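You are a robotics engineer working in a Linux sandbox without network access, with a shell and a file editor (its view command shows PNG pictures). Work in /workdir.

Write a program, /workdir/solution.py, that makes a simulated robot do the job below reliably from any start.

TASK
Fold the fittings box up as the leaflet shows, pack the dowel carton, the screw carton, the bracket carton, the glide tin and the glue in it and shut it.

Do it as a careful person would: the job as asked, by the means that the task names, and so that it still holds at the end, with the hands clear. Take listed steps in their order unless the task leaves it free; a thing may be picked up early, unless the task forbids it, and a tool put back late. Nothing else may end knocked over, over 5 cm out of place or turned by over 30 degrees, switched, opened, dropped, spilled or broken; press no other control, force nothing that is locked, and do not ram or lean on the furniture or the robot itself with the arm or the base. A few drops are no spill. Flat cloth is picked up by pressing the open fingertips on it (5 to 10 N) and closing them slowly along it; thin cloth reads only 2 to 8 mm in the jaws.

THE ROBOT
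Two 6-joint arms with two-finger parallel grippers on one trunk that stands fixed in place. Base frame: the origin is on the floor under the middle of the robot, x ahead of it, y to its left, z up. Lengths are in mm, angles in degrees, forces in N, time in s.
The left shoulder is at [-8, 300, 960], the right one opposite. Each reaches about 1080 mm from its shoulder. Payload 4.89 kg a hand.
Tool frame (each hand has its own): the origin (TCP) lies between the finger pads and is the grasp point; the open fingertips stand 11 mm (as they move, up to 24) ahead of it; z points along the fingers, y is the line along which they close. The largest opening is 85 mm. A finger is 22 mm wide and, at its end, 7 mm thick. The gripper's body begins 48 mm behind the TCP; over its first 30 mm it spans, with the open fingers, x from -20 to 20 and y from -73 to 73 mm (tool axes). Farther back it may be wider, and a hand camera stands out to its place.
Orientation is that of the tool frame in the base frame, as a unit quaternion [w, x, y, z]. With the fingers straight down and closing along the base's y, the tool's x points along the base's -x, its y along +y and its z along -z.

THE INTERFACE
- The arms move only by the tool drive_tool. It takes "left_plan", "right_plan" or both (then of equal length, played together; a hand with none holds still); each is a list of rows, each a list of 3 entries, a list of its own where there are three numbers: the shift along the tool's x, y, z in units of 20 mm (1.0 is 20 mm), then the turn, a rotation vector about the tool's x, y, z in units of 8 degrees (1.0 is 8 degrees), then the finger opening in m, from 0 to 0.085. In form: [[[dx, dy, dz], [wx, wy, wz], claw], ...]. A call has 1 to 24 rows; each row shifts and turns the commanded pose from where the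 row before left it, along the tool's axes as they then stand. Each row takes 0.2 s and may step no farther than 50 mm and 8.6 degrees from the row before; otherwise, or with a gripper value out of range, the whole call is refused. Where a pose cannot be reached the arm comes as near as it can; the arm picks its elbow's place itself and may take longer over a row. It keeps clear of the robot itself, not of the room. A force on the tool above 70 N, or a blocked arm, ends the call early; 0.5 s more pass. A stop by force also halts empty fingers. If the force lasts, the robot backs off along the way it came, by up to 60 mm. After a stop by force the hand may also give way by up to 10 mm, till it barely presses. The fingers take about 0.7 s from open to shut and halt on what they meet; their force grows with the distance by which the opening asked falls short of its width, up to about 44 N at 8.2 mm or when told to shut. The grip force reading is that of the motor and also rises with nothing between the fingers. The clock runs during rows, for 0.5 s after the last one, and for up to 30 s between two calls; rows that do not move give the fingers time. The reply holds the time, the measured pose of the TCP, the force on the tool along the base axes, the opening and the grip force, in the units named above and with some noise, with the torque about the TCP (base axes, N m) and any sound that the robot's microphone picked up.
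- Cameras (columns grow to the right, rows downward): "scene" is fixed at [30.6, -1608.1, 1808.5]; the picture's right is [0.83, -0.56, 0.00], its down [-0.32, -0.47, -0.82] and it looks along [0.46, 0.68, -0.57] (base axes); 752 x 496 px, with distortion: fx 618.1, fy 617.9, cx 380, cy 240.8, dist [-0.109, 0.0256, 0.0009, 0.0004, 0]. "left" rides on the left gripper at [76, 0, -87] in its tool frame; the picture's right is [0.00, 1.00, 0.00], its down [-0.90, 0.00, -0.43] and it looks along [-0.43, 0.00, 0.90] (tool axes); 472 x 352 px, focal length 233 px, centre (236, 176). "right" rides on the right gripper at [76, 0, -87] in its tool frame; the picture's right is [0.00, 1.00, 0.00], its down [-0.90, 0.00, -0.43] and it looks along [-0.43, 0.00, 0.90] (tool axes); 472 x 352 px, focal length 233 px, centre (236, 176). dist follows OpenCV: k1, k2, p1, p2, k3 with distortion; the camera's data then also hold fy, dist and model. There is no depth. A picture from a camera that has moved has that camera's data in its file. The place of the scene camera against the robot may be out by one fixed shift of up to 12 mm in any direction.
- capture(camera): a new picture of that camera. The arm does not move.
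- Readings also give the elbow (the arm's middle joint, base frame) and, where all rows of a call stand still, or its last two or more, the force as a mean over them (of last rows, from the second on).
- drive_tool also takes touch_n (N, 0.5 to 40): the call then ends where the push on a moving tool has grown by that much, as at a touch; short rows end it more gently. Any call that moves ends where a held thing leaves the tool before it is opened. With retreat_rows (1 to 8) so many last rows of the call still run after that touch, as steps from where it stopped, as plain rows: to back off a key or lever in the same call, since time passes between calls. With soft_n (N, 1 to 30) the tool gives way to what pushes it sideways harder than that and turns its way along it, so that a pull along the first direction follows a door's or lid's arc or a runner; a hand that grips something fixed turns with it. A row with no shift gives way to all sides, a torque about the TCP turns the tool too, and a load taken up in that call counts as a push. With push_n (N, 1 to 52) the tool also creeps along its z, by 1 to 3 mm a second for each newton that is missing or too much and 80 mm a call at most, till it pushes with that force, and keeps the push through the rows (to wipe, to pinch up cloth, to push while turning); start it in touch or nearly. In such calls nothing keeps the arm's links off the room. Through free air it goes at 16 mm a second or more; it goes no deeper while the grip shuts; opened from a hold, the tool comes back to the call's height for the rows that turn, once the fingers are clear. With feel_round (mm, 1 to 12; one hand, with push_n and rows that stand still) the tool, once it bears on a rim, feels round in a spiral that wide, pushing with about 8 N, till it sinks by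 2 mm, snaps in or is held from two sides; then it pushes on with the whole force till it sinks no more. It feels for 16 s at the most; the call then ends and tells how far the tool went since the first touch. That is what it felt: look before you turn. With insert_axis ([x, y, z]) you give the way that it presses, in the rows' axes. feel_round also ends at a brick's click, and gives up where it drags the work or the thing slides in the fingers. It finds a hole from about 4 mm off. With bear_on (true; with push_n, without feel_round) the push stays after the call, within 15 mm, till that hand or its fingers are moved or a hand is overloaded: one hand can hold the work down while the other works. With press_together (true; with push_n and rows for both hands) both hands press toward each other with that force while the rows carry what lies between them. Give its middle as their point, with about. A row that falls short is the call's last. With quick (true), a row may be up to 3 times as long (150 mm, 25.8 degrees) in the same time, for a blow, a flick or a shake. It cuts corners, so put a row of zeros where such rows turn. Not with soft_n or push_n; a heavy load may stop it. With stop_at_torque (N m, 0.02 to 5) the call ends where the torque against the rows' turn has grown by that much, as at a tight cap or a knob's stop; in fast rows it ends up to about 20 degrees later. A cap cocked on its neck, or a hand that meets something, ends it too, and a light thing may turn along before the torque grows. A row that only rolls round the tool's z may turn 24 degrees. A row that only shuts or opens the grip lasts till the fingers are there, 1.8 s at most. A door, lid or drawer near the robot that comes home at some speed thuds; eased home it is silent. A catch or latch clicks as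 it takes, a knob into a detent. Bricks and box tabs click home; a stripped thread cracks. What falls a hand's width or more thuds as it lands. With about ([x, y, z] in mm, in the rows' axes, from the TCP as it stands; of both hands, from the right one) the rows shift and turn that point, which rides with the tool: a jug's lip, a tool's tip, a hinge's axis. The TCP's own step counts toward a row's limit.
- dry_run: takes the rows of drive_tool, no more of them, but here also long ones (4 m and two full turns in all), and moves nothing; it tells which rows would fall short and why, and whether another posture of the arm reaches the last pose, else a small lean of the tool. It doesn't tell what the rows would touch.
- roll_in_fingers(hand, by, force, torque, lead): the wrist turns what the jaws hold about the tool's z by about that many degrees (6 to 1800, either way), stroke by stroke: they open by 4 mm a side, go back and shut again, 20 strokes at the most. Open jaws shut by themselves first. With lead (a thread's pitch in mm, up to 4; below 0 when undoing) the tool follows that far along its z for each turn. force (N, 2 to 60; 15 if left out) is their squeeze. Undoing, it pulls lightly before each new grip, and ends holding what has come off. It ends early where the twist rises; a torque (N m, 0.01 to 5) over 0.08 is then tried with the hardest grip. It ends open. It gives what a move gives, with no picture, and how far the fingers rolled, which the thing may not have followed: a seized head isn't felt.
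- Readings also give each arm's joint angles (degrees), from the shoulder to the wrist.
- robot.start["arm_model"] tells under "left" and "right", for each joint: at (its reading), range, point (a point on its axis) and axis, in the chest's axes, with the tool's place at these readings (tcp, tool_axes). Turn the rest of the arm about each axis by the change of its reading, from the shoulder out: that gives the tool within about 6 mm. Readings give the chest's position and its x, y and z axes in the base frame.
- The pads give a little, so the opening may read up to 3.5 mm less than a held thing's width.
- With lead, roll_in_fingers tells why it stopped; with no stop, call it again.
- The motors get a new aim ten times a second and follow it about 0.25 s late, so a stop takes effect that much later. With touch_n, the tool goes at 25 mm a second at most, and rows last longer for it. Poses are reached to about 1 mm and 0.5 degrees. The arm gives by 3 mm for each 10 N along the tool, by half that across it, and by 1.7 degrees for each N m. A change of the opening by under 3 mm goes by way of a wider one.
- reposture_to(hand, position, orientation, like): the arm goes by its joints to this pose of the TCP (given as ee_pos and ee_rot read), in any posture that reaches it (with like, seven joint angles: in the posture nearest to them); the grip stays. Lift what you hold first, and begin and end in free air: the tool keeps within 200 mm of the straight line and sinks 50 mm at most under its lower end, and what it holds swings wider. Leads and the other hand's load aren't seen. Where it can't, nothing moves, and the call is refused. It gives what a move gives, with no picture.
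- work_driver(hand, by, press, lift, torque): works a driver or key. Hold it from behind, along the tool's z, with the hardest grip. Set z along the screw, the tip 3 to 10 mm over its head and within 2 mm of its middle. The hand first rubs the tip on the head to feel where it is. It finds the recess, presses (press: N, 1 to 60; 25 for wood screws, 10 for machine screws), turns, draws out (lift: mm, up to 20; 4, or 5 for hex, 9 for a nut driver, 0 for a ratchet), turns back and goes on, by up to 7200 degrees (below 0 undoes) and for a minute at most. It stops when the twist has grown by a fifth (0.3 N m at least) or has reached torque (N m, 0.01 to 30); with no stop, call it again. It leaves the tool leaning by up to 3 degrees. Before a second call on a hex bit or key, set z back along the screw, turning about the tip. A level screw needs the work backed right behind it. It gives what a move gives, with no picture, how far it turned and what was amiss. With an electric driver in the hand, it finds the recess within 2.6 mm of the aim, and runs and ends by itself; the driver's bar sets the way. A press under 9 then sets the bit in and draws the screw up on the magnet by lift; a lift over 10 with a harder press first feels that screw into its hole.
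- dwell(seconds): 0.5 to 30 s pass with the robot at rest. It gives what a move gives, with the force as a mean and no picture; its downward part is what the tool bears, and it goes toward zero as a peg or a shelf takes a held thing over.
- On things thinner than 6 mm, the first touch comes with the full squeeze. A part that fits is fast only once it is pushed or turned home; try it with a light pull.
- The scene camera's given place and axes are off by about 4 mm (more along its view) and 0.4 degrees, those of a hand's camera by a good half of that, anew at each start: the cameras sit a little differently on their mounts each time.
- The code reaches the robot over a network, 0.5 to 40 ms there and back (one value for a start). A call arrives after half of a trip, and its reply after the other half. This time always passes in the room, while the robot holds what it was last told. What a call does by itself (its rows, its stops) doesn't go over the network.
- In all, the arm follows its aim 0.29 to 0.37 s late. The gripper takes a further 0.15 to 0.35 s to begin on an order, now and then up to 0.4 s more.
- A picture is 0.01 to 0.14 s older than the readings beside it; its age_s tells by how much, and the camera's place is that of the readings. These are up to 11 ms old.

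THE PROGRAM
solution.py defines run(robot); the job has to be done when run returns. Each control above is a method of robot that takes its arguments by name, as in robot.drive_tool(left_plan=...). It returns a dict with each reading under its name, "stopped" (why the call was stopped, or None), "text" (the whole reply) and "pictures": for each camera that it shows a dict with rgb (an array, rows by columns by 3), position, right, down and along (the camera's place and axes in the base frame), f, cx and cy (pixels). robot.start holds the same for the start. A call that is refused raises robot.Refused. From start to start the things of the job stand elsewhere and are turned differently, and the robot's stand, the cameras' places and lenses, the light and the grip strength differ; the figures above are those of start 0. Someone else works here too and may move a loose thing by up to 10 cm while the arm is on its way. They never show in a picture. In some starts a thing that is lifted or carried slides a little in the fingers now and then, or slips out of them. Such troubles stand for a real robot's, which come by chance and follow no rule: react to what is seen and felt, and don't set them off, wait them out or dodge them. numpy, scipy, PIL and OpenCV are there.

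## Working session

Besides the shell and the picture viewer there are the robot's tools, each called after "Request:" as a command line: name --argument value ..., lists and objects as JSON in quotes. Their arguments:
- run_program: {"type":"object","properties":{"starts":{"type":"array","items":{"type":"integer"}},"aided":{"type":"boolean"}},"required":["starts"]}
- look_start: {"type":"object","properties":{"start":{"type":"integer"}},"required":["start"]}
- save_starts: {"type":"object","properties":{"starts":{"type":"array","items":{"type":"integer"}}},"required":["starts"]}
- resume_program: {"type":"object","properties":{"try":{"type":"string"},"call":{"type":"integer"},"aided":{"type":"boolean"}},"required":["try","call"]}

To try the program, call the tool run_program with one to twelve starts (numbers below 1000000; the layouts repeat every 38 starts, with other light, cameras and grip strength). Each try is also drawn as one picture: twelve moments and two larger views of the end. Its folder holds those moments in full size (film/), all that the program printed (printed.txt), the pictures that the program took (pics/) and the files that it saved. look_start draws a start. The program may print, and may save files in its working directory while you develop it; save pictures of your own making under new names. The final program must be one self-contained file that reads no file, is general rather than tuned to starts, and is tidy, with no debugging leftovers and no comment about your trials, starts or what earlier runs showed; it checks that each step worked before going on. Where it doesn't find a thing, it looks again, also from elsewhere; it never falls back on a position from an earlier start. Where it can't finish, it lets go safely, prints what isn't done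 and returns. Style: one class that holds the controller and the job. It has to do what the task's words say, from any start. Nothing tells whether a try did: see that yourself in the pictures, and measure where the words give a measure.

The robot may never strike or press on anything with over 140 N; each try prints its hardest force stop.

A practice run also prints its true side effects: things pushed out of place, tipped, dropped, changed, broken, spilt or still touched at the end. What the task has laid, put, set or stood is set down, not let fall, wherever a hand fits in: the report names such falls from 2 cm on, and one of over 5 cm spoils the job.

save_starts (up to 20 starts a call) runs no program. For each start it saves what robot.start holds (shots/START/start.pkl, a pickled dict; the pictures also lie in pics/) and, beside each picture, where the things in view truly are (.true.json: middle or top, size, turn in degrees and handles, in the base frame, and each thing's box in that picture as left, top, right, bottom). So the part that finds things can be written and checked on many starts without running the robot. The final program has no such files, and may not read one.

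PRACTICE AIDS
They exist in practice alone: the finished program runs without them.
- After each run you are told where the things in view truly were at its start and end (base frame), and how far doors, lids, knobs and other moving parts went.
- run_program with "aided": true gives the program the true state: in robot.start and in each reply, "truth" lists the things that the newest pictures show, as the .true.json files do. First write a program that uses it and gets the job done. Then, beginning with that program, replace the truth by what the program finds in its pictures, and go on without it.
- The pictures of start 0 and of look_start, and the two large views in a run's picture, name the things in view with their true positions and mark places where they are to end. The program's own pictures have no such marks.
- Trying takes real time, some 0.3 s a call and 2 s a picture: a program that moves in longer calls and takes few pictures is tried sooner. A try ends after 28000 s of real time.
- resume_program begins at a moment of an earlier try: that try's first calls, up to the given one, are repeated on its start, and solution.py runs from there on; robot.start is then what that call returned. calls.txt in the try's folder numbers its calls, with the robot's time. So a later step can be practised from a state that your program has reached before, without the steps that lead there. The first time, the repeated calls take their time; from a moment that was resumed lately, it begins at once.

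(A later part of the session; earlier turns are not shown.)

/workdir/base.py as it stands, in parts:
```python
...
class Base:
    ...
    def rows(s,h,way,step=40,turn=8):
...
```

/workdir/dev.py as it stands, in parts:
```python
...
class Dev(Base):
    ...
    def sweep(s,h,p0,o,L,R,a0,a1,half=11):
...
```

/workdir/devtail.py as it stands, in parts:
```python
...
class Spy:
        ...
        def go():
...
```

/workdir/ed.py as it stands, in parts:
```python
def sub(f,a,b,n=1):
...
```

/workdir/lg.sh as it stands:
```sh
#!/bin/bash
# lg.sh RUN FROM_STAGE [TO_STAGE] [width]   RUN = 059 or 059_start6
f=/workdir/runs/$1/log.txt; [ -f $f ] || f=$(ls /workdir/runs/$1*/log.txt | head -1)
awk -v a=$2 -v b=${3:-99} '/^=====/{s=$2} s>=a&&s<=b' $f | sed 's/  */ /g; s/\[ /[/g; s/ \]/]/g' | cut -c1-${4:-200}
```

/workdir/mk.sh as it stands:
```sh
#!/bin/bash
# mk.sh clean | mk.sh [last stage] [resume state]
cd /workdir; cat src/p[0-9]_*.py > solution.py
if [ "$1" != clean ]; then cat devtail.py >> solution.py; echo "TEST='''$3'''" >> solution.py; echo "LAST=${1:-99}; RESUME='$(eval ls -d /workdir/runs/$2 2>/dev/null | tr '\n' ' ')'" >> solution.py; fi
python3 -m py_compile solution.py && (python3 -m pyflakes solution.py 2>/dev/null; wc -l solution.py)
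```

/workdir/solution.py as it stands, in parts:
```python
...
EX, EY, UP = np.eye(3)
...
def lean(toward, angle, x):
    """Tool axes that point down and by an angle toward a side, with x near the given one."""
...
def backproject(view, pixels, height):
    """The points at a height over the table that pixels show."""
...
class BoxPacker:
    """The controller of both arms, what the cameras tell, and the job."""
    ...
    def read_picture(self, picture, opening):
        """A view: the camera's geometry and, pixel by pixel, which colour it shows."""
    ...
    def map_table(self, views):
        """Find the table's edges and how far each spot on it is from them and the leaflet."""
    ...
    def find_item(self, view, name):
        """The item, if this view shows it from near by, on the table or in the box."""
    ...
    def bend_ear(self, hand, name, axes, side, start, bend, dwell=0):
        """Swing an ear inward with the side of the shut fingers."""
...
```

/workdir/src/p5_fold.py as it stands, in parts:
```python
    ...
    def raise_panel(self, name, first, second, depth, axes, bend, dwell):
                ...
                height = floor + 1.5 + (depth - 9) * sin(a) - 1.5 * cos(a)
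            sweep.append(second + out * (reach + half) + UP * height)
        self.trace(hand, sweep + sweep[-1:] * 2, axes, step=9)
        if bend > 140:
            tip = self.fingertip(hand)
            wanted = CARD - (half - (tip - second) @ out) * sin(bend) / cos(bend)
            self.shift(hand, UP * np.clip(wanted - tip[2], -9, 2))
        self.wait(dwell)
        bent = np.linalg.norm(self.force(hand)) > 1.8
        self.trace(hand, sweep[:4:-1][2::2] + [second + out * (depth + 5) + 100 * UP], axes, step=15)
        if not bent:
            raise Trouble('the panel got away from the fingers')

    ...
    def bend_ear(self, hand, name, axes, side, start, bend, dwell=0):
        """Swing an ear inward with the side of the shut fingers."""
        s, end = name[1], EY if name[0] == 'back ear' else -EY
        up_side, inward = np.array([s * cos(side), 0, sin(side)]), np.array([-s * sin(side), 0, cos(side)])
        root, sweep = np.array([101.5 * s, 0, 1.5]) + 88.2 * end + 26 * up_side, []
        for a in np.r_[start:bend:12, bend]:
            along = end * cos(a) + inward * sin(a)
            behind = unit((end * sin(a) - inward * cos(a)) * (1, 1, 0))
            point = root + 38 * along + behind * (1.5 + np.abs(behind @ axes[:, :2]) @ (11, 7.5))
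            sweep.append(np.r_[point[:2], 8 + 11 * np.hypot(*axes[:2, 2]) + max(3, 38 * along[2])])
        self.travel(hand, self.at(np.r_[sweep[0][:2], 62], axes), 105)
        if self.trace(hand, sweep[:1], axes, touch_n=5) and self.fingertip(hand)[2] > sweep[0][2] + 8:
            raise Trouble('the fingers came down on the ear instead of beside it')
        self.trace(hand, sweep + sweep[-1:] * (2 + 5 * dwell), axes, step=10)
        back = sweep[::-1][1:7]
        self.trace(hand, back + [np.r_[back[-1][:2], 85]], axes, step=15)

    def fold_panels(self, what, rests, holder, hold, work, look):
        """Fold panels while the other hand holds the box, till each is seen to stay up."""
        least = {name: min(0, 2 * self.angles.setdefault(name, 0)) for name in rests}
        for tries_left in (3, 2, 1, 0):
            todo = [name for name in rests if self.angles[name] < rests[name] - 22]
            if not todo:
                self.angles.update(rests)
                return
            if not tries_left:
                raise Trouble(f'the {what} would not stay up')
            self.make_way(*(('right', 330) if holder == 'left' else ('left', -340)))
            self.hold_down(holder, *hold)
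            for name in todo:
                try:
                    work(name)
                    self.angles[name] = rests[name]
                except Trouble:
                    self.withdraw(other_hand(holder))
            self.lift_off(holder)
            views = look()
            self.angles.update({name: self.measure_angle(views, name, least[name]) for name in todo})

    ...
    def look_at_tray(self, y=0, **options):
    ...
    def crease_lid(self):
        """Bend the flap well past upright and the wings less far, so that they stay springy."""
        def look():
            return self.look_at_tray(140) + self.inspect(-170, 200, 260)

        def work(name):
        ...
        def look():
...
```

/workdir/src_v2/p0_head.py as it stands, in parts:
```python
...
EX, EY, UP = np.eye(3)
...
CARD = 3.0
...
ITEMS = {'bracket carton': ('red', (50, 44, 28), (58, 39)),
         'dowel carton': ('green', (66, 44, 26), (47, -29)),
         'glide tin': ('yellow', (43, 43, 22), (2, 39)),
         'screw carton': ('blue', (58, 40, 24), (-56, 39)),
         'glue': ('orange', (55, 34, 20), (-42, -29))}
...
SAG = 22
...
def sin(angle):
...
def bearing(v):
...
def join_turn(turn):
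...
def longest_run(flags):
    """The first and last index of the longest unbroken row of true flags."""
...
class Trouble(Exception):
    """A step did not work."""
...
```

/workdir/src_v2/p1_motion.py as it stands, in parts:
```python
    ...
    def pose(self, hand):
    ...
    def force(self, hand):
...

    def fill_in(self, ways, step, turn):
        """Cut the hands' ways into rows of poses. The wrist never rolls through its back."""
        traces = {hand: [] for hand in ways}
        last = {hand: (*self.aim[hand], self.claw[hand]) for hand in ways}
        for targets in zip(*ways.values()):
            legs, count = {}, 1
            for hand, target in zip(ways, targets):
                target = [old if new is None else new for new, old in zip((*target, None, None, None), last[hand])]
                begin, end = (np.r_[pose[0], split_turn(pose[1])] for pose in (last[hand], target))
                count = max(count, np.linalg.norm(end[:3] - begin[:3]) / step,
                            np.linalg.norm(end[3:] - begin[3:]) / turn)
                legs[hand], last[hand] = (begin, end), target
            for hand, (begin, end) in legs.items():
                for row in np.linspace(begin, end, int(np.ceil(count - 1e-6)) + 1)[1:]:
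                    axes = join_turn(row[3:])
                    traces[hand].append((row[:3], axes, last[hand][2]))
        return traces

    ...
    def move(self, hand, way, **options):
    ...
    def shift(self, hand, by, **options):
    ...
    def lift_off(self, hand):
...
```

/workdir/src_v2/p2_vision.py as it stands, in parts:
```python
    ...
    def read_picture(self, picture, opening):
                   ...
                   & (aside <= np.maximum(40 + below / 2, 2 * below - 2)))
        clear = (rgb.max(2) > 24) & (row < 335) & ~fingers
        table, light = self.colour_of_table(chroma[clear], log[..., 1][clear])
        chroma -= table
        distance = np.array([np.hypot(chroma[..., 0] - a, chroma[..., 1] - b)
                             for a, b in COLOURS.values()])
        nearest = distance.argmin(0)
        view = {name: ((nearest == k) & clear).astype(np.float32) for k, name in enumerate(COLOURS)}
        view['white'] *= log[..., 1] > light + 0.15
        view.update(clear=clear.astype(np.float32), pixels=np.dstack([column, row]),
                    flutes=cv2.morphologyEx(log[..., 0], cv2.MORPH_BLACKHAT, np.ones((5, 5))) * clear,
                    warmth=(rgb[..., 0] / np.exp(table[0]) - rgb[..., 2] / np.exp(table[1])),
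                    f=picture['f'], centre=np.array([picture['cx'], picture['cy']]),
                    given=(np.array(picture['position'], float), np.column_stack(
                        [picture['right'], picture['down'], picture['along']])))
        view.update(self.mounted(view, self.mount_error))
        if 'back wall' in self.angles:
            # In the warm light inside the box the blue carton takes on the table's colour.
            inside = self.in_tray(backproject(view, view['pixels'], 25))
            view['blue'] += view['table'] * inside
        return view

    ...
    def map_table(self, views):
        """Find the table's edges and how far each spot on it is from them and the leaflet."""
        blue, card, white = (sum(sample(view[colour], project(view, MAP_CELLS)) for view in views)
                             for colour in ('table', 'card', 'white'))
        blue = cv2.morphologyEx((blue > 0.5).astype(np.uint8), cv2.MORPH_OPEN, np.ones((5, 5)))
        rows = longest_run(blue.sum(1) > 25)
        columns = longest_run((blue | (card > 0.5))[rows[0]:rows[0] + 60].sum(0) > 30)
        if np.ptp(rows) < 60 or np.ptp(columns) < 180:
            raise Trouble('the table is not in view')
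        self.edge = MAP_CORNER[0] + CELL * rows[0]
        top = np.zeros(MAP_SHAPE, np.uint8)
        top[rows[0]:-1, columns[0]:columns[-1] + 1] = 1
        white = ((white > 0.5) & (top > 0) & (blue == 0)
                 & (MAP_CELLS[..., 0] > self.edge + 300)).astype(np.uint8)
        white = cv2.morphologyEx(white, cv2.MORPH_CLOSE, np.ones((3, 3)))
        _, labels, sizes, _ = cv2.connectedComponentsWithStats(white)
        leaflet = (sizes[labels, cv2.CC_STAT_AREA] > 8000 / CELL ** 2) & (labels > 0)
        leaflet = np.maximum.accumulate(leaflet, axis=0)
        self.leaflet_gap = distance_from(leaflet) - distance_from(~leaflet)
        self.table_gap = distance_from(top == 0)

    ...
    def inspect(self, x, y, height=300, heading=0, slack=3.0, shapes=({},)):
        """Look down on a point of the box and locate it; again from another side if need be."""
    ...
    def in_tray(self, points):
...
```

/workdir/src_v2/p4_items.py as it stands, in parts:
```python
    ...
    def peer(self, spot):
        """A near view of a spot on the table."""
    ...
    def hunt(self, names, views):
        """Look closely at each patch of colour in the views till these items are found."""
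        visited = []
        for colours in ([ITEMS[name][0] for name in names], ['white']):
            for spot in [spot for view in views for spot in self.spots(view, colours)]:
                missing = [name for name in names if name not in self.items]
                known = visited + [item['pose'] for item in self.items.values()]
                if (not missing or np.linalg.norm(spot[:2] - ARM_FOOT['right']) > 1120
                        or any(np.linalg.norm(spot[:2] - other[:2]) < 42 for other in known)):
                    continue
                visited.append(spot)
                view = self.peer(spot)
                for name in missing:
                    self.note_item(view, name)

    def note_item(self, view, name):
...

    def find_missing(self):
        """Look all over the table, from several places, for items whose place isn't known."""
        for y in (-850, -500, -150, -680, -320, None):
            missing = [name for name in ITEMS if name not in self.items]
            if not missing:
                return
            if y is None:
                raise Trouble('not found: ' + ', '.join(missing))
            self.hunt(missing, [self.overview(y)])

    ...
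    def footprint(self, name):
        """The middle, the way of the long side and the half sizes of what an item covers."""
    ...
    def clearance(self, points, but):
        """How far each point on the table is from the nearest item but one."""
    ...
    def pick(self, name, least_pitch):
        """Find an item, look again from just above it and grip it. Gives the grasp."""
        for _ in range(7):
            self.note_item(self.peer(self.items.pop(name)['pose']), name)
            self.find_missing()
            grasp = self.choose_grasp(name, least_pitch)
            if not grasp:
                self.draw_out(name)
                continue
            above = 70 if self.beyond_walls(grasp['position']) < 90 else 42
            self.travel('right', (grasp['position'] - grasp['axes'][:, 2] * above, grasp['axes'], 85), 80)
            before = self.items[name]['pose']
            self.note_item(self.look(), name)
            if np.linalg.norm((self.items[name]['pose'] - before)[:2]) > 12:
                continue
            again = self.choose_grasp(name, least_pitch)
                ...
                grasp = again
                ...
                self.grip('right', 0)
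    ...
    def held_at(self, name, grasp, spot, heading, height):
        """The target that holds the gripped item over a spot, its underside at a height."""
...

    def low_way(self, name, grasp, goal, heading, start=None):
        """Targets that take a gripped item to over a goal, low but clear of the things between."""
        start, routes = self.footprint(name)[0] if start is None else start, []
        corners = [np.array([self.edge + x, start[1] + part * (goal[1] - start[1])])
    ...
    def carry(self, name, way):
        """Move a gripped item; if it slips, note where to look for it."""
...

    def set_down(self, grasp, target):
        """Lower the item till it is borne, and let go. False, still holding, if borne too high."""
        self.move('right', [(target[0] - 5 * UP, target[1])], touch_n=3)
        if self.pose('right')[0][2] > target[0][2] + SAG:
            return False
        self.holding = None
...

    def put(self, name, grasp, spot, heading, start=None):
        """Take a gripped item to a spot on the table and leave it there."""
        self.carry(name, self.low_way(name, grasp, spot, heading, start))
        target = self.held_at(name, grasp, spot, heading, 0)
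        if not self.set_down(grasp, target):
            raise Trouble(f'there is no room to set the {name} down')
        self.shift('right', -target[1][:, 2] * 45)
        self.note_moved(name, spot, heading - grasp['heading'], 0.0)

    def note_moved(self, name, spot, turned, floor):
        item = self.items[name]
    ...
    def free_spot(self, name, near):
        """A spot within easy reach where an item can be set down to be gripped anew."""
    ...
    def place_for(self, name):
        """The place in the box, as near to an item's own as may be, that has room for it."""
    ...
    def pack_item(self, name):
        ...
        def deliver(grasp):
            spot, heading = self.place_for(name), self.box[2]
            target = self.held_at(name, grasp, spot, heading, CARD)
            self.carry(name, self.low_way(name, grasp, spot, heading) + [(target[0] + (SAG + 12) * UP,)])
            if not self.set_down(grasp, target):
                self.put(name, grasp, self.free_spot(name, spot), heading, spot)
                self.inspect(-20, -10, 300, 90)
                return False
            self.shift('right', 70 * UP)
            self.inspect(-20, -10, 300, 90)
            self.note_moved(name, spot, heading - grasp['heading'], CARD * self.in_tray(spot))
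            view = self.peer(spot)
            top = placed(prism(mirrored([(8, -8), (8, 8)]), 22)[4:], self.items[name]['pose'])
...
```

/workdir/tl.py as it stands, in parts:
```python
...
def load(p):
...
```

```bash
cd /workdir; for d in runs/067_*; do grep "raise_panel L\[.* R\[" $d/log.txt | sed -E 's/.* R\[[^]]*\] F(\[[^]]*\]).*/\1/; s/ +/ /g' | tr '\n' ' '; echo; done; for r in 064 066; do for d in runs/${r}_*; do ./lg.sh $(basename $d) 5 5 400 | grep "hold_down/bear_down\|fold_panels/lift_off" | sed -n '1p;3p' | grep -o "| .*" | cut -c1-24 | tr '\n' ' '; echo; done | head -4; done; grep -n "mean" runs/067_start30/stops.txt; grep -v "^left\|^right\|^chest" runs/067_start30/stops.txt | cut -c1-250; grep -n "^46 \|^45 \|^44 " runs/067_start30/log.txt | cut -c1-250
```

```text
| 759 -174 182 Rs90 Ls87 | 762 -172 183 Rs85 Ls84 
| 757 -168 179 Rs91 Ls88 | 758 -167 179 Rs86 Ls83 
| 754 -160 182 Rs91 Ls87 | 754 -158 182 Rs87 Ls85 
| 764 -174 179 Rs92 Ls90 | 766 -173 180 Rs86 Ls84 
| 754 -157 181 Rs90 Ls87 | 756 -156 182 Rs82 Ls83 
| 762 -177 179 Rs91 Ls88 | 764 -176 180 Rs87 Ls84 
| 765 -176 182 Rs89 Ls87 | 767 -175 182 Rs81 Ls82 
| 749 -164 180 Rs91 Ls89 | 751 -163 181 Rs85 Ls84 
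6:left_mean force: [0.26, 0.1, -0.01]
15:right_mean force: [0.01, -0.12, 0.26]
53:left_mean force: [1.99, -12.35, -1.42]
62:right_mean force: [-1.0, 1.08, 41.02]
--- 46
time: 100.0
stopped in row 23 (right hand): the held thing left the tool; the commanded pose is now the measured one
--- 180
time: 390.3
stops so far: 1, the hardest at 70 N
stopped in row 16 (left hand): the force on the tool passed its limit at 70 N (the readings are from after the stop); the commanded pose is now the measured one
--- 283
time: 645.3
stops so far: 1, the hardest at 70 N
stopped in row 3 (left hand): the held thing left the tool; the commanded pose is now the measured one
66:44 92s fetch/pick  R[-114.  -318.    12.7] F[0.9 0.7 0.3] w66.6 | 735 -515 170  
67:45 94s fetch/pick  R[-113.7 -318.8    7.6] F[-0.9 -0.4 -0.3] w40.0 | 735 -515 170  
68:46 100s carry/go  R[-168.6  410.4   36.4] F[ 0.2 -0.2 -0.4] w0.0 | 735 -515 170  stopped in row 23 (right hand): the held thing left the tool; the comm
```

```bash
cd /workdir; for d in runs/067_*; do grep "raise_panel.* L\[.* R\[" $d/log.txt | sed -E 's/.* R\[[^]]*\] F(\[[^]]*\]).*/\1/; s/ +/ /g' | tr '\n' ' '; echo; done; cat src/p3_plan.py; cat ed.py
```

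```text
[ 2.2 1.8 13.6] [ 0.9 -0.5 9. ] [0.2 0.3 2.2] [-3.7 -0.7 3. ] [3.7 2.2 1.1] 
[ 2.3 -0.9 14.2] [ 0.2 -2.1 8.3] [-1.1 0.7 2.3] [-3.3 -0.4 0.8] [ 4.2 -1.3 1.5] 
[ 1.9 0.9 14.2] [-0.7 -0.8 7.9] [0.2 0.7 2.3] [-4.1 -0.4 1.8] [3.4 0.8 1.3] 
[ 2.3 0.8 14.9] [-1.1 -0.7 9.1] [-1.1 -0.8 2.6] [-3.5 -0.7 2.5] [ 4.6 -2.7 0.8] 
[ 0.9 -0.8 14.5] [-0.1 -1.5 8.2] [-1.5 0.3 2.2] [-4.2 1.6 -0.4] [ 4.8 -0.2 0.3] 
[ 0.9 -0.7 13.2] [-0.1 0.4 9.2] [ 0.1 -1. 2.6] [-4.3 -0.2 -0.7] [ 3.3 -1.4 0.7] 
[ 1.2 -0.6 11.5] [ 1.3 -1.6 8.1] [ 0.5 -0.1 1.7] [-5.3 1.3 -0.1] [ 3.8 -0.3 0.1] [-0.2 0.2 0.4] [ 0.2 -0.2 2.6] 
[ 0.8 1.5 15.1] [2.9 1.8 7.6] [ 0.8 -1.2 2.8] [-4.3 1.6 0.2] [ 4.1 -0.7 1.5] 
[ 1. 0.8 12.5] [3. 1.7 8.1] [0.5 0.3 1.9] [-3.4 -1.2 2.1] [4. 1.3 1.3] 
[ 0. -0.5 13.6] [-1.2 0.5 8.8] [1.3 0.8 2.7] [-5.2 -0.2 0.5] [5. 1. 0.7] 

[ 2.2 2.4 14.4] [-0.2 0.7 9.6] [-0.9 -0.6 2.1] [-3.4 -0.8 1.3] [4.1 2.4 1.7] 

    # ---------------------------------------------------------------- making room

    def work_pose(self):
        """Where both arms reach all of the blank."""
        return np.array([np.clip(self.edge + 150, 740, 758), -165.0, 180.0])

    def off_work_pose(self, poses):
        error = poses - self.work_pose()
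        error[..., 2] = wrap(error[..., 2])
        return np.linalg.norm(np.maximum(np.abs(error) - (8, 10, 1.5), 0) * (2, 1, 6), axis=-1)

    def plan_pushes(self, obstacles):
        """Up to three pushes (push, length) that bring the blank nearest to the work pose."""
        gap = self.leaflet_gap
        for spot in obstacles:
            gap = np.minimum(gap, np.linalg.norm(MAP_CELLS[..., :2] - spot[:2], axis=-1) - 42)
        margin = min(12, self.read_map(gap, flat_points(self.box, BLANK_RIM)).min() - 4)
        lengths = np.r_[0:60:10, 60:120:20, 120:361:30]
        beam, best = [(0.0, self.box, [])], (5 * self.off_work_pose(self.box), [])
        for _ in range(3):
            poses, spent = np.array([b[1] for b in beam]), np.array([b[0] for b in beam])
            options = []
            for push in edge_pushes():
                point, inward, opening, centre, rate = push
                after = pushed(poses[:, None], centre, rate * lengths)
                fingers = flat_points(after, point - inward * (20 + np.array([-0.5j, 0.5j]) * (opening + 8)))
                out = fingers.mean(-2) - ARM_FOOT['right']
                reach = np.linalg.norm(out, axis=-1)
                along = np.abs(cos(bearing(out.T).T - after[..., 2] - np.angle(inward, deg=True)))
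                good = ((self.read_map(gap, flat_points(after, BLANK_RIM)).min(-1) >= margin)
                        & (self.read_map(gap, fingers).min(-1) > 22) & (reach < 900 + 95 * along ** 1.3)
                        & (reach > 450) & (np.abs(rate * lengths) < 0.9) & (lengths < 2.5 * opening * (1 + (opening > 80)))
                        & (flat_points(after, BLANK_MIDDLE)[..., 0, 0] > self.edge + 65))
                good = np.logical_and.accumulate(good, axis=1) & (lengths > 0)
                cost = (spent[:, None] + 145 - opening + 0.15 * lengths + 10 * abs(rate * BLANK_SPREAD)
                        + 30 * (fingers[:, :1, :, 0].min(-1) < self.edge + 10))
                off = self.off_work_pose(after)
                options += [(cost[i, j] + 0.5 * off[i, j], cost[i, j], off[i, j], after[i, j],
                             beam[i][2] + [(push, lengths[j])]) for i, j in np.argwhere(good)]
            for _, cost, off, _, plan in options:
                if cost + 5 * off < best[0]:
                    best = cost + 5 * off, plan
            cells = {}
            for _, cost, _, pose, plan in sorted(options, key=lambda option: option[0]):
                cells.setdefault(tuple((pose / (12, 25, 3)).round()), (cost, pose, plan))
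            beam = list(cells.values())[:300]
            if not beam:
                break
        return best[1]

    def parking_spots(self):
        """Five spots at the right end of the table, clear of the blank's way, farthest first."""
        swept, pose = np.zeros(MAP_SHAPE, np.uint8), self.box
        paint(swept, (flat_points(pose, BLANK_RIM) - MAP_CORNER)[:, ::-1] / CELL)
        for (point, inward, _, centre, rate), length in self.plan_pushes([]):
            shape = np.r_[BLANK_RIM, point - inward * (38 + np.array([-55j, 55j]))]
            for part in np.linspace(0, length, 8):
                outline = flat_points(pushed(pose, centre, rate * part), shape)
                paint(swept, (outline - MAP_CORNER)[:, ::-1] / CELL)
            pose = pushed(pose, centre, rate * length)
        cells = MAP_CELLS[..., :2]
        reach = np.linalg.norm(cells - ARM_FOOT['right'], axis=-1)
        room = np.minimum(distance_from(swept > 0), self.leaflet_gap - 15)
        cost = (np.maximum(reach - 880, 0) + 3 * np.maximum(75 - room, 0)
                + 3 * np.maximum(60 - self.table_gap, 0) + 0.1 * reach - 0.2 * np.minimum(room, 110))
        free = (room > 45) & (self.table_gap > 42) & (reach < 985) & (cells[..., 1] < -640)
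        for spacing in (90, 84, 78):
            spots, left = [], free.copy()
            while left.any() and len(spots) < len(ITEMS):
                spots.append(cells[left][cost[left].argmin()])
                left &= np.linalg.norm(cells - spots[-1], axis=-1) >= spacing
            if len(spots) == len(ITEMS):
                return sorted(spots, key=lambda spot: spot[1])
        raise Trouble('there is no room to put the fittings aside')

    def push_blank(self, push, length):
        """Slide the blank along an arc with two fingertips against its edge."""
        point, inward, opening, centre, rate = push
        poses = pushed(self.box, centre, rate * np.linspace(0, length, int(length / 12) + 2))
        spots, behind = (flat_points(poses, point - inward * back)[:, 0] for back in (0, 9))
        headings = poses[:, 2] + np.angle(inward, deg=True)
        out = bearing(spots[0] - ARM_FOOT['right'])
        headings += out + wrap(headings[0] - out, 180) - headings[0]
        pushing = np.sign(level(headings[0])[:2] @ (spots[0] - behind[0]))

        def target(spot, heading, height):
            axes = pitched(heading, pitch)
            corner = np.r_[spot, TABLE + height] - pushing * level(heading) * 11 * cos(pitch)
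            return corner + UP * 11 * sin(pitch) - axes[:, 2] * tip_length(opening), axes, opening

        for pitch in range(0, 33, 4):
            way = [target(spot, heading, 0.5) for spot, heading in zip(spots, headings)]
            start = target(behind[0], headings[0], 5)
            if min(spare_reach('right', p, axes[:, 2]) for p, axes, _ in [start] + way) > 4:
                break
        self.travel('right', (start[0] + 35 * UP, *start[1:]))
        self.skim('right', start)
        height = self.pose('right')[0][2]
        for first in range(0, len(way), 5):
            self.aim['right'] = (np.r_[self.aim['right'][0][:2], self.pose('right')[0][2]], self.aim['right'][1])
            if self.move('right', [(np.r_[p[:2], height], axes) for p, axes, _ in way[first:first + 5]], touch_n=9):
                break
            self.box = poses[min(first + 4, len(way) - 1)]
        self.shift('right', -pushing * level(bearing(-self.aim['right'][1][:, 0])) * 4 + 3 * UP)
        self.shift('right', 60 * UP)

    def bring_blank(self):
        for _ in range(9):
            self.inspect(0, 80, 320)
            if self.off_work_pose(self.box) < 15:
                return
            plan = self.plan_pushes([item['pose'] for item in self.items.values()])
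            if not plan:
                break
            try:
                self.push_blank(*plan[0])
            except Trouble:
                self.shift('right', 60 * UP)
        raise Trouble('the blank could not be brought within reach of both hands')
def sub(f,a,b,n=1):
    f='/workdir/src/'+[x for x in __import__('os').listdir('/workdir/src') if x.startswith(f)][0]
    s=open(f).read(); assert s.count(a)>=1,(f,a); assert n==0 or s.count(a)==1,('many',a); open(f,'w').write(s.replace(a,b))
```

```bash
cd /workdir; cp -r src src_v3; python3 - <<'E'
from ed import sub
# table map: bridge the items
sub('p2',"""        columns = longest_run((blue | (card > 0.5))[rows[0]:rows[0] + 60].sum(0) > 30)
""","""        unbroken = cv2.morphologyEx(blue, cv2.MORPH_CLOSE, np.ones((1, 25))) | (card > 0.5)
        columns = longest_run(unbroken[rows[0]:rows[0] + 60].sum(0) > 25)
""")
# glossy tin
sub('p2',"""        view['white'] *= log[..., 1] > light + 0.15
""","""        view['white'] *= log[..., 1] > light + 0.15
        # The gloss of the tin pales its yellow, but leaves it less red than card.
        gloss = view['card'] * (1.6 * chroma[..., 0] + chroma[..., 1] < -0.1) * (chroma[..., 1] < -0.6)
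        view['card'] -= gloss
        view['yellow'] += gloss
""")
# neighbours
sub('p4',"""    def find_missing(self):
""","""    def recheck(self, spot, names):
        \"\"\"Look anew at those of some items that lie round a spot.\"\"\"
        view = self.peer(spot)
        for name in names:
            self.note_item(view, name)

    def find_missing(self):
""")
sub('p4',"""                visited.append(spot)
                view = self.peer(spot)
                for name in missing:
                    self.note_item(view, name)
""","""                visited.append(spot)
                self.recheck(spot, missing)
""")
sub('p4',"""        for _ in range(7):
            self.note_item(self.peer(self.items.pop(name)['pose']), name)
""","""        for attempt in range(7):
            self.recheck(self.items.pop(name)['pose'], ITEMS if attempt else [name])
""")
sub('p4',"""    def set_down(self, grasp, target):
        \"\"\"Lower the item till it is borne, and let go. False, still holding, if borne too high.\"\"\"
        self.move('right', [(target[0] - 5 * UP, target[1])], touch_n=3)
        if self.pose('right')[0][2] > target[0][2] + SAG:
""","""    def set_down(self, grasp, target, leeway):
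        \"\"\"Lower the item till it is borne, and let go. False, still holding, if borne too high.\"\"\"
        self.move('right', [(target[0] - 5 * UP, target[1])], touch_n=3)
        if self.pose('right')[0][2] > target[0][2] + leeway:
""")
sub('p4',"""        \"\"\"Take a gripped item to a spot on the table and leave it there.\"\"\"
        self.carry(name, self.low_way(name, grasp, spot, heading, start))
        target = self.held_at(name, grasp, spot, heading, 0)
        if not self.set_down(grasp, target):
            raise Trouble(f'there is no room to set the {name} down')
        self.shift('right', -target[1][:, 2] * 45)
        self.note_moved(name, spot, heading - grasp['heading'], 0.0)
""","""        \"\"\"Leave a gripped item at a spot on the table, or back where it was if that is taken.\"\"\"
        self.carry(name, self.low_way(name, grasp, spot, heading, start))
        placed_there = self.set_down(grasp, self.held_at(name, grasp, spot, heading, 0), 17)
        if not placed_there:
            home = self.footprint(name)[0]
            self.carry(name, [(self.aim['right'][0] + 10 * UP,)] + self.low_way(name, grasp, home, grasp['heading'], spot))
            self.set_down(grasp, (grasp['position'], grasp['axes']), np.inf)
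        self.shift('right', -self.aim['right'][1][:, 2] * 60)
        if placed_there:
            self.note_moved(name, spot, heading - grasp['heading'], 0.0)
        else:
            self.recheck(spot, ITEMS)
        return placed_there
""")
E
grep -n "self.put(\|set_down(" src/*
```

```text
src/p4_items.py:219:    def set_down(self, grasp, target, leeway):
src/p4_items.py:231:        placed_there = self.set_down(grasp, self.held_at(name, grasp, spot, heading, 0), 17)
src/p4_items.py:235:            self.set_down(grasp, (grasp['position'], grasp['axes']), np.inf)
src/p4_items.py:266:                    self.put(name, grasp, spot, bearing(spot - ARM_FOOT['right']))
src/p4_items.py:282:            self.put(name, grasp, spot, bearing(out))
src/p4_items.py:310:            if not self.set_down(grasp, target):
src/p4_items.py:311:                self.put(name, grasp, self.free_spot(name, spot), heading, spot)
```

```bash
cd /workdir; python3 - <<'E'
from ed import sub
import re
f='/workdir/src/p4_items.py'; s=open(f).read()
a=s.index("    def put(self"); b=s.index("    def note_moved(")
s=s[:a]+'''    def put(self, name, grasp, spot, heading, floor=0.0):
        """Leave a gripped item at a spot. False if that is taken; the item then goes back."""
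        way = self.low_way(name, grasp, spot, heading)
        target = self.held_at(name, grasp, spot, heading, floor)
        self.carry(name, way + [(target[0] + (SAG + 12) * UP,)] * (floor > 0))
        arrived = self.set_down(grasp, target, SAG if floor else 17)
        if not arrived:
            self.carry(name, [(position + 12 * UP, axes) for position, axes in way[::-1]])
            self.set_down(grasp, (grasp['position'], grasp['axes']), np.inf)
        self.shift('right', -self.aim['right'][1][:, 2] * 45)
        if self.angles:
            self.inspect(-20, -10, 300, 90)
        if arrived:
            self.note_moved(name, spot, heading - grasp['heading'], CARD * self.in_tray(spot))
        else:
            self.recheck(spot, ITEMS)
        return arrived

'''+s[b:]
open(f,'w').write(s)
sub('p4',"""    def low_way(self, name, grasp, goal, heading, start=None):""","""    def low_way(self, name, grasp, goal, heading):""")
sub('p4',"""        start, routes = self.footprint(name)[0] if start is None else start, []""","""        start, routes = self.footprint(name)[0], []""")
sub('p4',"""            self.put(name, grasp, spot, bearing(out))
            return True
""","""            arrived = self.put(name, grasp, spot, bearing(out))
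            if not arrived and self.clearance([spot], name)[0] < 45:
                raise Trouble(f'something lies where the {name} was to go')
            return arrived
""")
sub('p4',"""            spot, heading = self.place_for(name), self.box[2]
            target = self.held_at(name, grasp, spot, heading, CARD)
            self.carry(name, self.low_way(name, grasp, spot, heading) + [(target[0] + (SAG + 12) * UP,)])
            if not self.set_down(grasp, target):
                self.put(name, grasp, self.free_spot(name, spot), heading, spot)
                self.inspect(-20, -10, 300, 90)
                return False
            self.shift('right', 70 * UP)
            self.inspect(-20, -10, 300, 90)
            self.note_moved(name, spot, heading - grasp['heading'], CARD * self.in_tray(spot))
""","""            spot = self.place_for(name)
            if not self.put(name, grasp, spot, self.box[2], CARD):
                return False
""")
# ears: lift the ear's tip clear of the floor
sub('p5',"""            sweep.append(np.r_[point[:2], 8 + 11 * np.hypot(*axes[:2, 2]) + max(3, 38 * along[2])])
""","""            # Rising with the ear lifts its tip over the edge of the floor.
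            sweep.append(np.r_[point[:2], 11 + 11 * np.hypot(*axes[:2, 2]) + 4.5 * max(0, sin(a))])
""")
sub('p5',"""        bent = np.linalg.norm(self.force(hand)) > 1.8
""","""        bent = np.linalg.norm(self.reading.get(hand + '_mean force', self.force(hand))) > 1.1
""")
sub('p5',"""            self.lift_off(holder)
            views = look()
""","""            self.lift_off(holder)
            views = look(shapes=[{}] + [{name: rests[name]} for name in todo if self.angles[name] != rests[name]])
""")
sub('p5',"""        def look():
            return self.look_at_tray(140) + self.inspect(-170, 200, 260)
""","""        def look(shapes):
            return self.look_at_tray(140, shapes=shapes) + self.inspect(-170, 200, 260)
""")
sub('p1',"""                    axes = join_turn(row[3:])
                    traces[hand].append((row[:3], axes, last[hand][2]))
""","""                    traces[hand].append((row[:3], join_turn(row[3:]), last[hand][2]))
""") if False else None
sub('p0',"""                    axes = join_turn(row[3:])
                    traces[hand].append((row[:3], axes, last[hand][2]))
""","""                    traces[hand].append((row[:3], join_turn(row[3:]), last[hand][2]))
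""") if 'def fill_in' in open('/workdir/src/p0_head.py').read() else sub('p1',"""                    axes = join_turn(row[3:])
                    traces[hand].append((row[:3], axes, last[hand][2]))
""","""                    traces[hand].append((row[:3], join_turn(row[3:]), last[hand][2]))
""")
E
./mk.sh 99; ./lg2.sh 067_start13 9 9 200 | grep bend_ear | cut -c1-170; ./lg2.sh 067_start13 6 6 200 | grep "bend_ear" | cut -c1-170
```

```text
1841 solution.py
327 731s bend_ear/go (l[2 2 31]z6.6) R[81.1 123.2 62.2] F[-0.1 0.3 -0.6] | 755 -67 180 Rbe80 wt82 iw97 Rw58 
328 734s fold_back/bend_ear (l[2 1 31]z6.6) R[81.9 124.2 13.4] F[0.4 0.2 -0.4] | 755 -67 180 Rbe80 wt82 iw97 Rw58 
329 740s fold_back/bend_ear (l[2 2 30]z6.6) R[76.3 57.7 13.8] F[-0.2 0.3 -0.3] | 755 -67 180 Rbe160 wt82 iw97 
330 742s fold_back/bend_ear (l[1 1 30]z6.6) R[63.6 94. 84.3] F[0.5 0.3 0.] | 755 -67 180 Rbe92 wt82 iw97 
331 745s bend_ear/go (l[1 0 31]z6.6) R[-81.7 123.5 62.3] F[-0.4 -0.6 0.2] | 755 -67 180 Lbe75 wt82 iw97 Lw58 
332 748s fold_back/bend_ear (l[0 0 30]z6.6) R[-81.6 124.3 13.2] F[-0.2 -0.1 0.7] | 755 -67 180 Lbe75 wt82 iw97 Lw58 
333 753s fold_back/bend_ear (l[2 -1 31]z6.6) R[-74.5 57.9 12.5] F[-0.5 -0. -0.6] | 755 -67 180 Lbe157 wt82 iw97 
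334 756s fold_back/bend_ear (l[1 -1 30]z6.6) R[-61.6 93.2 83.1] F[-0.4 0.2 -0.1] | 755 -67 180 Lbe89 wt82 iw97 
188 431s bend_ear/go L[-140.8 -101.9 62.9] F[0.1 -0.5 -0.6] (r[2 1 26]z6.1) | 761 -172 181 Rs88 Ls86 Lfe-41 Rbe80 Lbe75 
189 434s work/bend_ear L[-140.5 -102.8 16.3] F[0. 0.4 2.6] (r[3 1 25]z6.1) | 761 -172 181 Rs88 Ls86 Lfe-26 Rbe80 Lbe75 
190 439s work/bend_ear L[-74.9 -58.8 14.] F[-0.1 -0.1 -0.6] (r[2 1 24]z6.1) | 761 -172 181 Rs88 Lfe156 Rbe80 Lbe75 
191 440s work/bend_ear L[-74.9 -58.8 14.1] F[1.3 0.3 -0.6] (r[3 0 25]z6.1) | 761 -172 181 Rs88 Lfe156 Rbe80 Lbe75 
192 443s work/bend_ear L[-63. -94.9 84.4] F[-0.2 0.3 -0.9] (r[2 1 25]z6.1) | 761 -172 181 Rs88 Ls88 Lfe86 Rbe80 Lbe75 
193 446s bend_ear/go L[141.1 -101.8 61.1] F[-0.1 -0.9 -1.] (r[3 2 24]z6.1) | 761 -172 181 Rs88 Ls88 Rfe-38 Lfe86 Rbe80 Lbe75 
194 449s work/bend_ear L[141.4 -101.2 10.4] F[0. 0.5 0.6] (r[2 0 25]z6.1) | 761 -172 181 Rs88 Ls88 Rfe-38 Lfe86 Rbe80 Lbe75 
195 454s work/bend_ear L[75.4 -58.3 10.7] F[-0.8 -0.5 1.] (r[2 1 24]z6.1) | 761 -172 181 Ls88 Rfe159 Rbe80 Lbe75 
196 456s work/bend_ear L[75.4 -58.3 10.7] F[0. 0.3 1.7] (r[2 1 26]z6.1) | 761 -172 181 Ls88 Rfe159 Rbe80 Lbe75 
197 459s work/bend_ear L[64.2 -96.2 84.8] F[-0.2 -0.4 -0.1] (r[2 0 25]z6.1) | 761 -172 181 Rs88 Ls88 Rfe88 Rbe80 Lbe75 
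```

```bash
cd /workdir; python3 - <<'E'
from ed import sub
sub('p5',"""            # Rising with the ear lifts its tip over the edge of the floor.
            sweep.append(np.r_[point[:2], 11 + 11 * np.hypot(*axes[:2, 2]) + 4.5 * max(0, sin(a))])
""","""            sweep.append(np.r_[point[:2], 11 + 11 * np.hypot(*axes[:2, 2]) + rise * max(0, sin(a))])
""")
sub('p5',"""    def bend_ear(self, hand, name, axes, side, start, bend, dwell=0):
        \"\"\"Swing an ear inward with the side of the shut fingers.\"\"\"
""","""    def bend_ear(self, hand, name, axes, side, start, bend, dwell=0, rise=0):
        \"\"\"Swing an ear inward with the side of the shut fingers; a rise lifts it over the floor.\"\"\"
""")
sub('p5',"lean(EY, 0, EX), 88, -50, 150),","lean(EY, 0, EX), 88, -50, 150, rise=5),")
E
./mk.sh 99; cat > tz.py <<'E'
import pickle,sys,cv2,glob,numpy as np
from solution import *
np.set_printoptions(precision=1,suppress=True)
for f in sorted(glob.glob('runs/067_*/pics.pkl')):
    P=pickle.load(open(f,'rb')); out=[];hid=[]
    b=BoxPacker.__new__(BoxPacker); b.table_colour=None; b.mount_error=np.zeros(6); b.angles={}
    b.map_table([b.read_picture(p['pic'],p['claw']) for p in P[:3]]); ext=np.flatnonzero((b.table_gap>0).any(0))[[0,-1]]*5-1400
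    for p in P[3:]:
        b.table_colour=p['tc']; b.mount_error=p['err']; b.angles=p['angles']; b.box=p['box']
        t=p['truth'].get('glide tin')
        if 'lid_is_tucked' in p['who']:
            v=b.read_picture(p['pic'],p['claw']); inside=b.in_tray(backproject(v,v['pixels'],25)); hid.append(int(sum(v[c][inside].sum() for c in ('green','yellow'))))
        if t and ('peer' in p['who'] or 'pick' in p['who']) and np.linalg.norm(np.array(t['centre'])[:2]-p['pic']['position'][:2])<110 and len(out)<9:
            v=b.read_picture(p['pic'],p['claw']); r=b.find_item(v,'glide tin')
            out.append(f"{r['match']:.2f}/{np.linalg.norm(r['pose'][:2]-t['centre'][:2]):.1f}{'R'*(r['size'][1]==22)}" if r else '-')
    print(f[9:16],ext,hid,*out)
E
time python3 tz.py
```

```text
1840 solution.py
start13 [-1075   135] [925, 0] 0.94/2.4 0.94/2.4 0.96/2.4 0.89/1.1 0.90/1.2 0.92/1.2 0.88/2.2
start14 [-1120    85] [] 0.93/1.4 - - - - 0.93/1.7 0.95/1.5 0.77/5.2 0.88/1.7R
start15 [-1120    80] [1080, 0] 0.89/2.1 0.89/2.0 0.88/2.3 0.89/0.7 0.90/0.9 0.91/1.6
start20 [-1075   130] [1039, 0] 0.93/2.1 0.94/2.0 0.96/1.3 0.90/0.5 0.92/0.4 0.90/0.7 0.92/0.6 0.94/1.8 0.90/1.0
start22 [-1125    80] [823, 0] 0.90/2.7 0.93/2.9 0.91/2.7 0.93/1.9 0.90/1.7 0.91/1.4 0.84/1.5 0.85/1.2 0.91/1.1
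start24 [-1120    80] [1041, 0] 0.88/1.1 0.89/1.6 0.87/1.7 0.89/0.6 0.83/0.4 0.89/0.7 0.90/0.4 0.94/1.5 0.91/1.0
start26 [-1125    80] [893, 0] 0.91/0.4 0.91/0.7 0.90/0.7 0.88/0.9 0.99/0.5
start27 [-1080   135] [1067, 0] 0.93/2.6 0.93/2.1 0.88/2.0 0.92/1.2 0.98/0.6
start28 [-1075   130] [1062, 0] 0.89/1.1 - 0.90/1.0 0.90/0.9 0.89/0.2 0.91/0.4 0.89/2.5 0.94/1.0
start30 [-1125    80] [901, 0] 0.89/2.7 - - - 0.89/3.1 0.89/2.4 0.89/0.3 0.90/0.6 0.90/0.5
start31 [-1075   130] [] - - 0.69/11.2R
start32 [-1075   130] [1111, 0] 0.89/1.8 0.89/2.3 - 0.89/2.1 0.88/2.2 0.90/1.0 0.92/1.6 0.98/0.9
real	0m23.796s
user	0m19.527s
sys	0m1.249s
```

Request:
run_program --starts '[71,73,74,75,40,44,67,69,52,68,60,48]' --aided true

```text
start 71: the program ran to its end; ended at 1117 s after 484 calls; force stops 0; side effects: none; picture: runs/068_start71/film.png
truly, at the start (base frame, mm): fittings box middle [820.0, -471.0, 741.0], turned 176.0 degrees; dowel carton middle [755.0, 9.0, 753.0], turned -141.0 degrees; fittings box inside top [820.0, -472.0, 743.0], turned 176.0 degrees; screw carton middle [708.0, -143.0, 752.0], turned 33.0 degrees; bracket carton middle [930.0, -182.0, 754.0], turned 151.0 degrees; glide tin middle [806.0, -97.0, 751.0], turned 69.0 degrees; glue middle [807.0, -200.0, 750.0], turned -152.0 degrees; fittings box right side middle [694.0, -462.0, 741.0], turned to 0.0 degrees (shut 90.0, open 0.0); fittings box right front ear middle [701.0, -345.0, 741.0], turned to -0.0 degrees (shut 90.0, open 0.0); fittings box right back ear middle [686.0, -578.0, 741.0], turned to 0.0 degrees (shut 90.0, open 0.0); fittings box right lid wing middle [688.0, -694.0, 741.0], turned to 0.0 degrees (shut 90.0, open 0.0); fittings box front wall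 middle [828.0, -354.0, 741.0], turned to -0.0 degrees (shut 90.0, open 0.0); fittings box inner wall middle [831.0, -298.0, 741.0], turned to -0.0 degrees (shut 90.0, open 0.0); fittings box back wall middle [812.0, -587.0, 741.0], turned to -0.0 degrees (shut 90.0, open 0.0); fittings box wall top middle [829.0, -326.0, 741.0], turned to -0.0 degrees (shut 90.0, open 0.0)
truly, at the end (base frame, mm): fittings box middle [754.0, -45.0, 741.0], turned 94.0 degrees; dowel carton middle [778.0, 2.0, 756.0], turned -85.0 degrees; fittings box inside top [753.0, -45.0, 743.0], turned 94.0 degrees; screw carton middle [719.0, -105.0, 755.0], turned 94.0 degrees; glide tin middle [714.0, -46.0, 754.0], turned 138.0 degrees; glue middle [788.0, -88.0, 753.0], turned -86.0 degrees; fittings box right side middle [747.0, 57.0, 767.0], turned to 89.9 degrees (shut 90.0, open 0.0); fittings box back wall middle [663.0, -52.0, 767.0], turned to 90.5 degrees (shut 90.0, open 0.0); fittings box lid middle [750.0, -45.0, 789.0], turned to 91.4 degrees (shut 90.0, open 0.0); fittings box right front ear middle [837.0, 34.0, 767.0], turned to 89.6 degrees (shut 90.0, open 0.0)
truly, parts that move: fittings box right side turns from 90 (shut) to 0 (open) degrees: 0 at the start, -0.3 to 158.1 on the way, 89.9 at the end; fittings box right front ear turns from 90 (shut) to 0 (open) degrees: -0 at the start, -69.7 to 160.5 on the way, 89.6 at the end; fittings box right back ear turns from 90 (shut) to 0 (open) degrees: 0 at the start, -69.7 to 161.3 on the way, 91.2 at the end; fittings box right lid wing turns from 90 (shut) to 0 (open) degrees: 0 at the start, 0 to 107.6 on the way, 87.9 at the end; fittings box front wall turns from 90 (shut) to 0 (open) degrees: -0 at the start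, -0 to 90.5 on the way, 89.5 at the end; fittings box inner wall turns from 90 (shut) to 0 (open) degrees: -0 at the start, -0 to 109.3 on the way, 97.3 at the end; fittings box back wall turns from 90 (shut) to 0 (open) degrees: -0 at the start, -0.2 to 90.5 on the way, 90.5 at the end; fittings box wall top turns from 90 (shut) to 0 (open) degrees: -0 at the start, -0 to 98.3 on the way, 81.8 at the end
[0:0@0s] [1:13@27s] The glue slipped; picking it up again.
[2:85@179s] [3:131@289s] [4:139@305s] [5:185@409s] [6:204@463s] [7:224@518s] [8:268@619s] [9:340@765s] [10:366@843s] [11:376@873s] [12:461@1050s] The box is folded, packed and shut.

start 73: the program ran to its end; ended at 1059 s after 475 calls; force stops 0; side effects: none; picture: runs/068_start73/film.png
truly, at the start (base frame, mm): fittings box middle [748.0, -511.0, 741.0], turned -160.0 degrees; dowel carton middle [801.0, -140.0, 753.0], turned -141.0 degrees; fittings box inside top [749.0, -513.0, 743.0], turned -160.0 degrees; screw carton middle [732.0, -222.0, 752.0], turned -172.0 degrees; bracket carton middle [813.0, -258.0, 754.0], turned -23.0 degrees; glide tin middle [691.0, -147.0, 751.0], turned 126.0 degrees; glue middle [922.0, -281.0, 750.0], turned -165.0 degrees; fittings box right front ear middle [589.0, -444.0, 741.0], turned to -0.0 degrees (shut 90.0, open 0.0); fittings box right side middle [629.0, -555.0, 741.0], turned to 0.0 degrees (shut 90.0, open 0.0); fittings box front wall middle [708.0, -401.0, 741.0], turned to -0.0 degrees (shut 90.0, open 0.0); fittings box wall top middle [698.0, -375.0, 741.0], turned to -0.0 degrees (shut 90.0, open 0.0); fittings box inner wall middle [688.0, -349.0, 741.0], turned to 0.0 degrees (shut 90.0, open 0.0); fittings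 box right back ear middle [670.0, -664.0, 741.0], turned to 0.0 degrees (shut 90.0, open 0.0); fittings box back wall middle [788.0, -621.0, 741.0], turned to -0.0 degrees (shut 90.0, open 0.0); fittings box left front ear middle [826.0, -357.0, 741.0], turned to -0.0 degrees (shut 90.0, open 0.0)
truly, at the end (base frame, mm): fittings box middle [733.0, -73.0, 741.0], turned 94.0 degrees; dowel carton middle [759.0, -26.0, 756.0], turned -86.0 degrees; fittings box inside top [732.0, -74.0, 743.0], turned 94.0 degrees; screw carton middle [697.0, -134.0, 755.0], turned -86.0 degrees; glide tin middle [692.0, -75.0, 754.0], turned -160.0 degrees; fittings box right side middle [726.0, 28.0, 767.0], turned to 89.9 degrees (shut 90.0, open 0.0); fittings box back wall middle [642.0, -80.0, 767.0], turned to 90.5 degrees (shut 90.0, open 0.0); fittings box lid middle [729.0, -74.0, 788.0], turned to 91.7 degrees (shut 90.0, open 0.0); fittings box right front ear middle [816.0, 5.0, 767.0], turned to 89.6 degrees (shut 90.0, open 0.0)
truly, parts that move: fittings box right front ear turns from 90 (shut) to 0 (open) degrees: -0 at the start, -68.6 to 155.9 on the way, 89.6 at the end; fittings box right side turns from 90 (shut) to 0 (open) degrees: 0 at the start, 0 to 157.7 on the way, 89.9 at the end; fittings box front wall turns from 90 (shut) to 0 (open) degrees: -0 at the start, -0 to 90.5 on the way, 89.5 at the end; fittings box wall top turns from 90 (shut) to 0 (open) degrees: -0 at the start, -0 to 98.5 on the way, 82.5 at the end; fittings box inner wall turns from 90 (shut) to 0 (open) degrees: 0 at the start, -3.3 to 109 on the way, 96.6 at the end; fittings box right back ear turns from 90 (shut) to 0 (open) degrees: 0 at the start, -68.5 to 158.8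 on the way, 90.1 at the end; fittings box back wall turns from 90 (shut) to 0 (open) degrees: -0 at the start, -0.2 to 90.5 on the way, 90.5 at the end; fittings box left front ear turns from 90 (shut) to 0 (open) degrees: -0 at the start, -71.9 to 157.1 on the way, 89.6 at the end
[0:0@0s] [1:11@23s] [2:70@150s] [3:97@213s] [4:105@228s] [5:159@339s] [6:178@392s] [7:198@447s] [8:243@542s] [9:315@685s] [10:341@763s] [11:351@792s] The screw carton slipped; picking it up again.
[12:452@994s] The box is folded, packed and shut.

start 74: the program ran to its end; ended at 1081 s after 467 calls; force stops 0; side effects: none; picture: runs/068_start74/film.png
truly, at the start (base frame, mm): fittings box middle [813.0, -457.0, 741.0], turned 179.0 degrees; dowel carton middle [745.0, -66.0, 753.0], turned -71.0 degrees; fittings box inside top [813.0, -459.0, 743.0], turned 179.0 degrees; screw carton middle [766.0, 13.0, 752.0], turned 173.0 degrees; bracket carton middle [963.0, -215.0, 754.0], turned 31.0 degrees; glide tin middle [853.0, -78.0, 751.0], turned -142.0 degrees; glue middle [958.0, -40.0, 750.0], turned 114.0 degrees; fittings box right side middle [686.0, -455.0, 741.0], turned to 0.0 degrees (shut 90.0, open 0.0); fittings box right back ear middle [684.0, -571.0, 741.0], turned to 0.0 degrees (shut 90.0, open 0.0); fittings box right front ear middle [689.0, -337.0, 741.0], turned to -0.0 degrees (shut 90.0, open 0.0); fittings box right lid wing middle [692.0, -687.0, 741.0], turned to 0.0 degrees (shut 90.0, open 0.0); fittings box back wall middle [811.0, -574.0, 741.0], turned to -0.0 degrees (shut 90.0, open 0.0); fittings box front wall middle [815.0, -340.0, 741.0], turned to -0.0 degrees (shut 90.0, open 0.0); fittings box wall top middle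 [816.0, -312.0, 741.0], turned to -0.0 degrees (shut 90.0, open 0.0); fittings box inner wall middle [816.0, -284.0, 741.0], turned to -0.0 degrees (shut 90.0, open 0.0); fittings box lid middle [809.0, -685.0, 741.0], turned to 0.0 degrees (shut 90.0, open 0.0)
truly, at the end (base frame, mm): fittings box middle [752.0, -45.0, 741.0], turned 95.0 degrees; dowel carton middle [778.0, 2.0, 756.0], turned -85.0 degrees; fittings box inside top [750.0, -45.0, 743.0], turned 95.0 degrees; screw carton middle [716.0, -110.0, 755.0], turned -84.0 degrees; glide tin middle [714.0, -50.0, 754.0], turned -76.0 degrees; glue middle [785.0, -87.0, 753.0], turned -85.0 degrees; fittings box right side middle [742.0, 56.0, 767.0], turned to 89.9 degrees (shut 90.0, open 0.0); fittings box lid middle [747.0, -46.0, 788.0], turned to 91.5 degrees (shut 90.0, open 0.0); fittings box right front ear middle [833.0, 35.0, 767.0], turned to 89.6 degrees (shut 90.0, open 0.0); fittings box wall top middle [840.0, -37.0, 792.0], turned to 81.6 degrees (shut 90.0, open 0.0)
truly, parts that move: fittings box right side turns from 90 (shut) to 0 (open) degrees: 0 at the start, 0 to 158.2 on the way, 89.9 at the end; fittings box right back ear turns from 90 (shut) to 0 (open) degrees: 0 at the start, -70 to 159 on the way, 90.5 at the end; fittings box right front ear turns from 90 (shut) to 0 (open) degrees: -0 at the start, -70 to 155.2 on the way, 89.6 at the end; fittings box right lid wing turns from 90 (shut) to 0 (open) degrees: 0 at the start, 0 to 111.1 on the way, 87.9 at the end; fittings box back wall turns from 90 (shut) to 0 (open) degrees: -0 at the start, -0.2 to 90.5 on the way, 90.5 at the end; fittings box front wall turns from 90 (shut) to 0 (open) degrees: -0 at the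 start, -0 to 90.5 on the way, 89.5 at the end; fittings box wall top turns from 90 (shut) to 0 (open) degrees: -0 at the start, -0 to 98.5 on the way, 81.6 at the end; fittings box inner wall turns from 90 (shut) to 0 (open) degrees: -0 at the start, -2.7 to 109.4 on the way, 97.5 at the end
[0:0@0s] [1:9@19s] [2:79@177s] [3:115@262s] [4:123@277s] [5:167@377s] [6:185@429s] [7:206@488s] [8:249@583s] [9:323@730s] [10:349@808s] [11:359@838s] [12:444@1015s] The box is folded, packed and shut.

start 75: the program ran to its end; ended at 1044 s after 463 calls; force stops 0; side effects: none; picture: runs/068_start75/film.png
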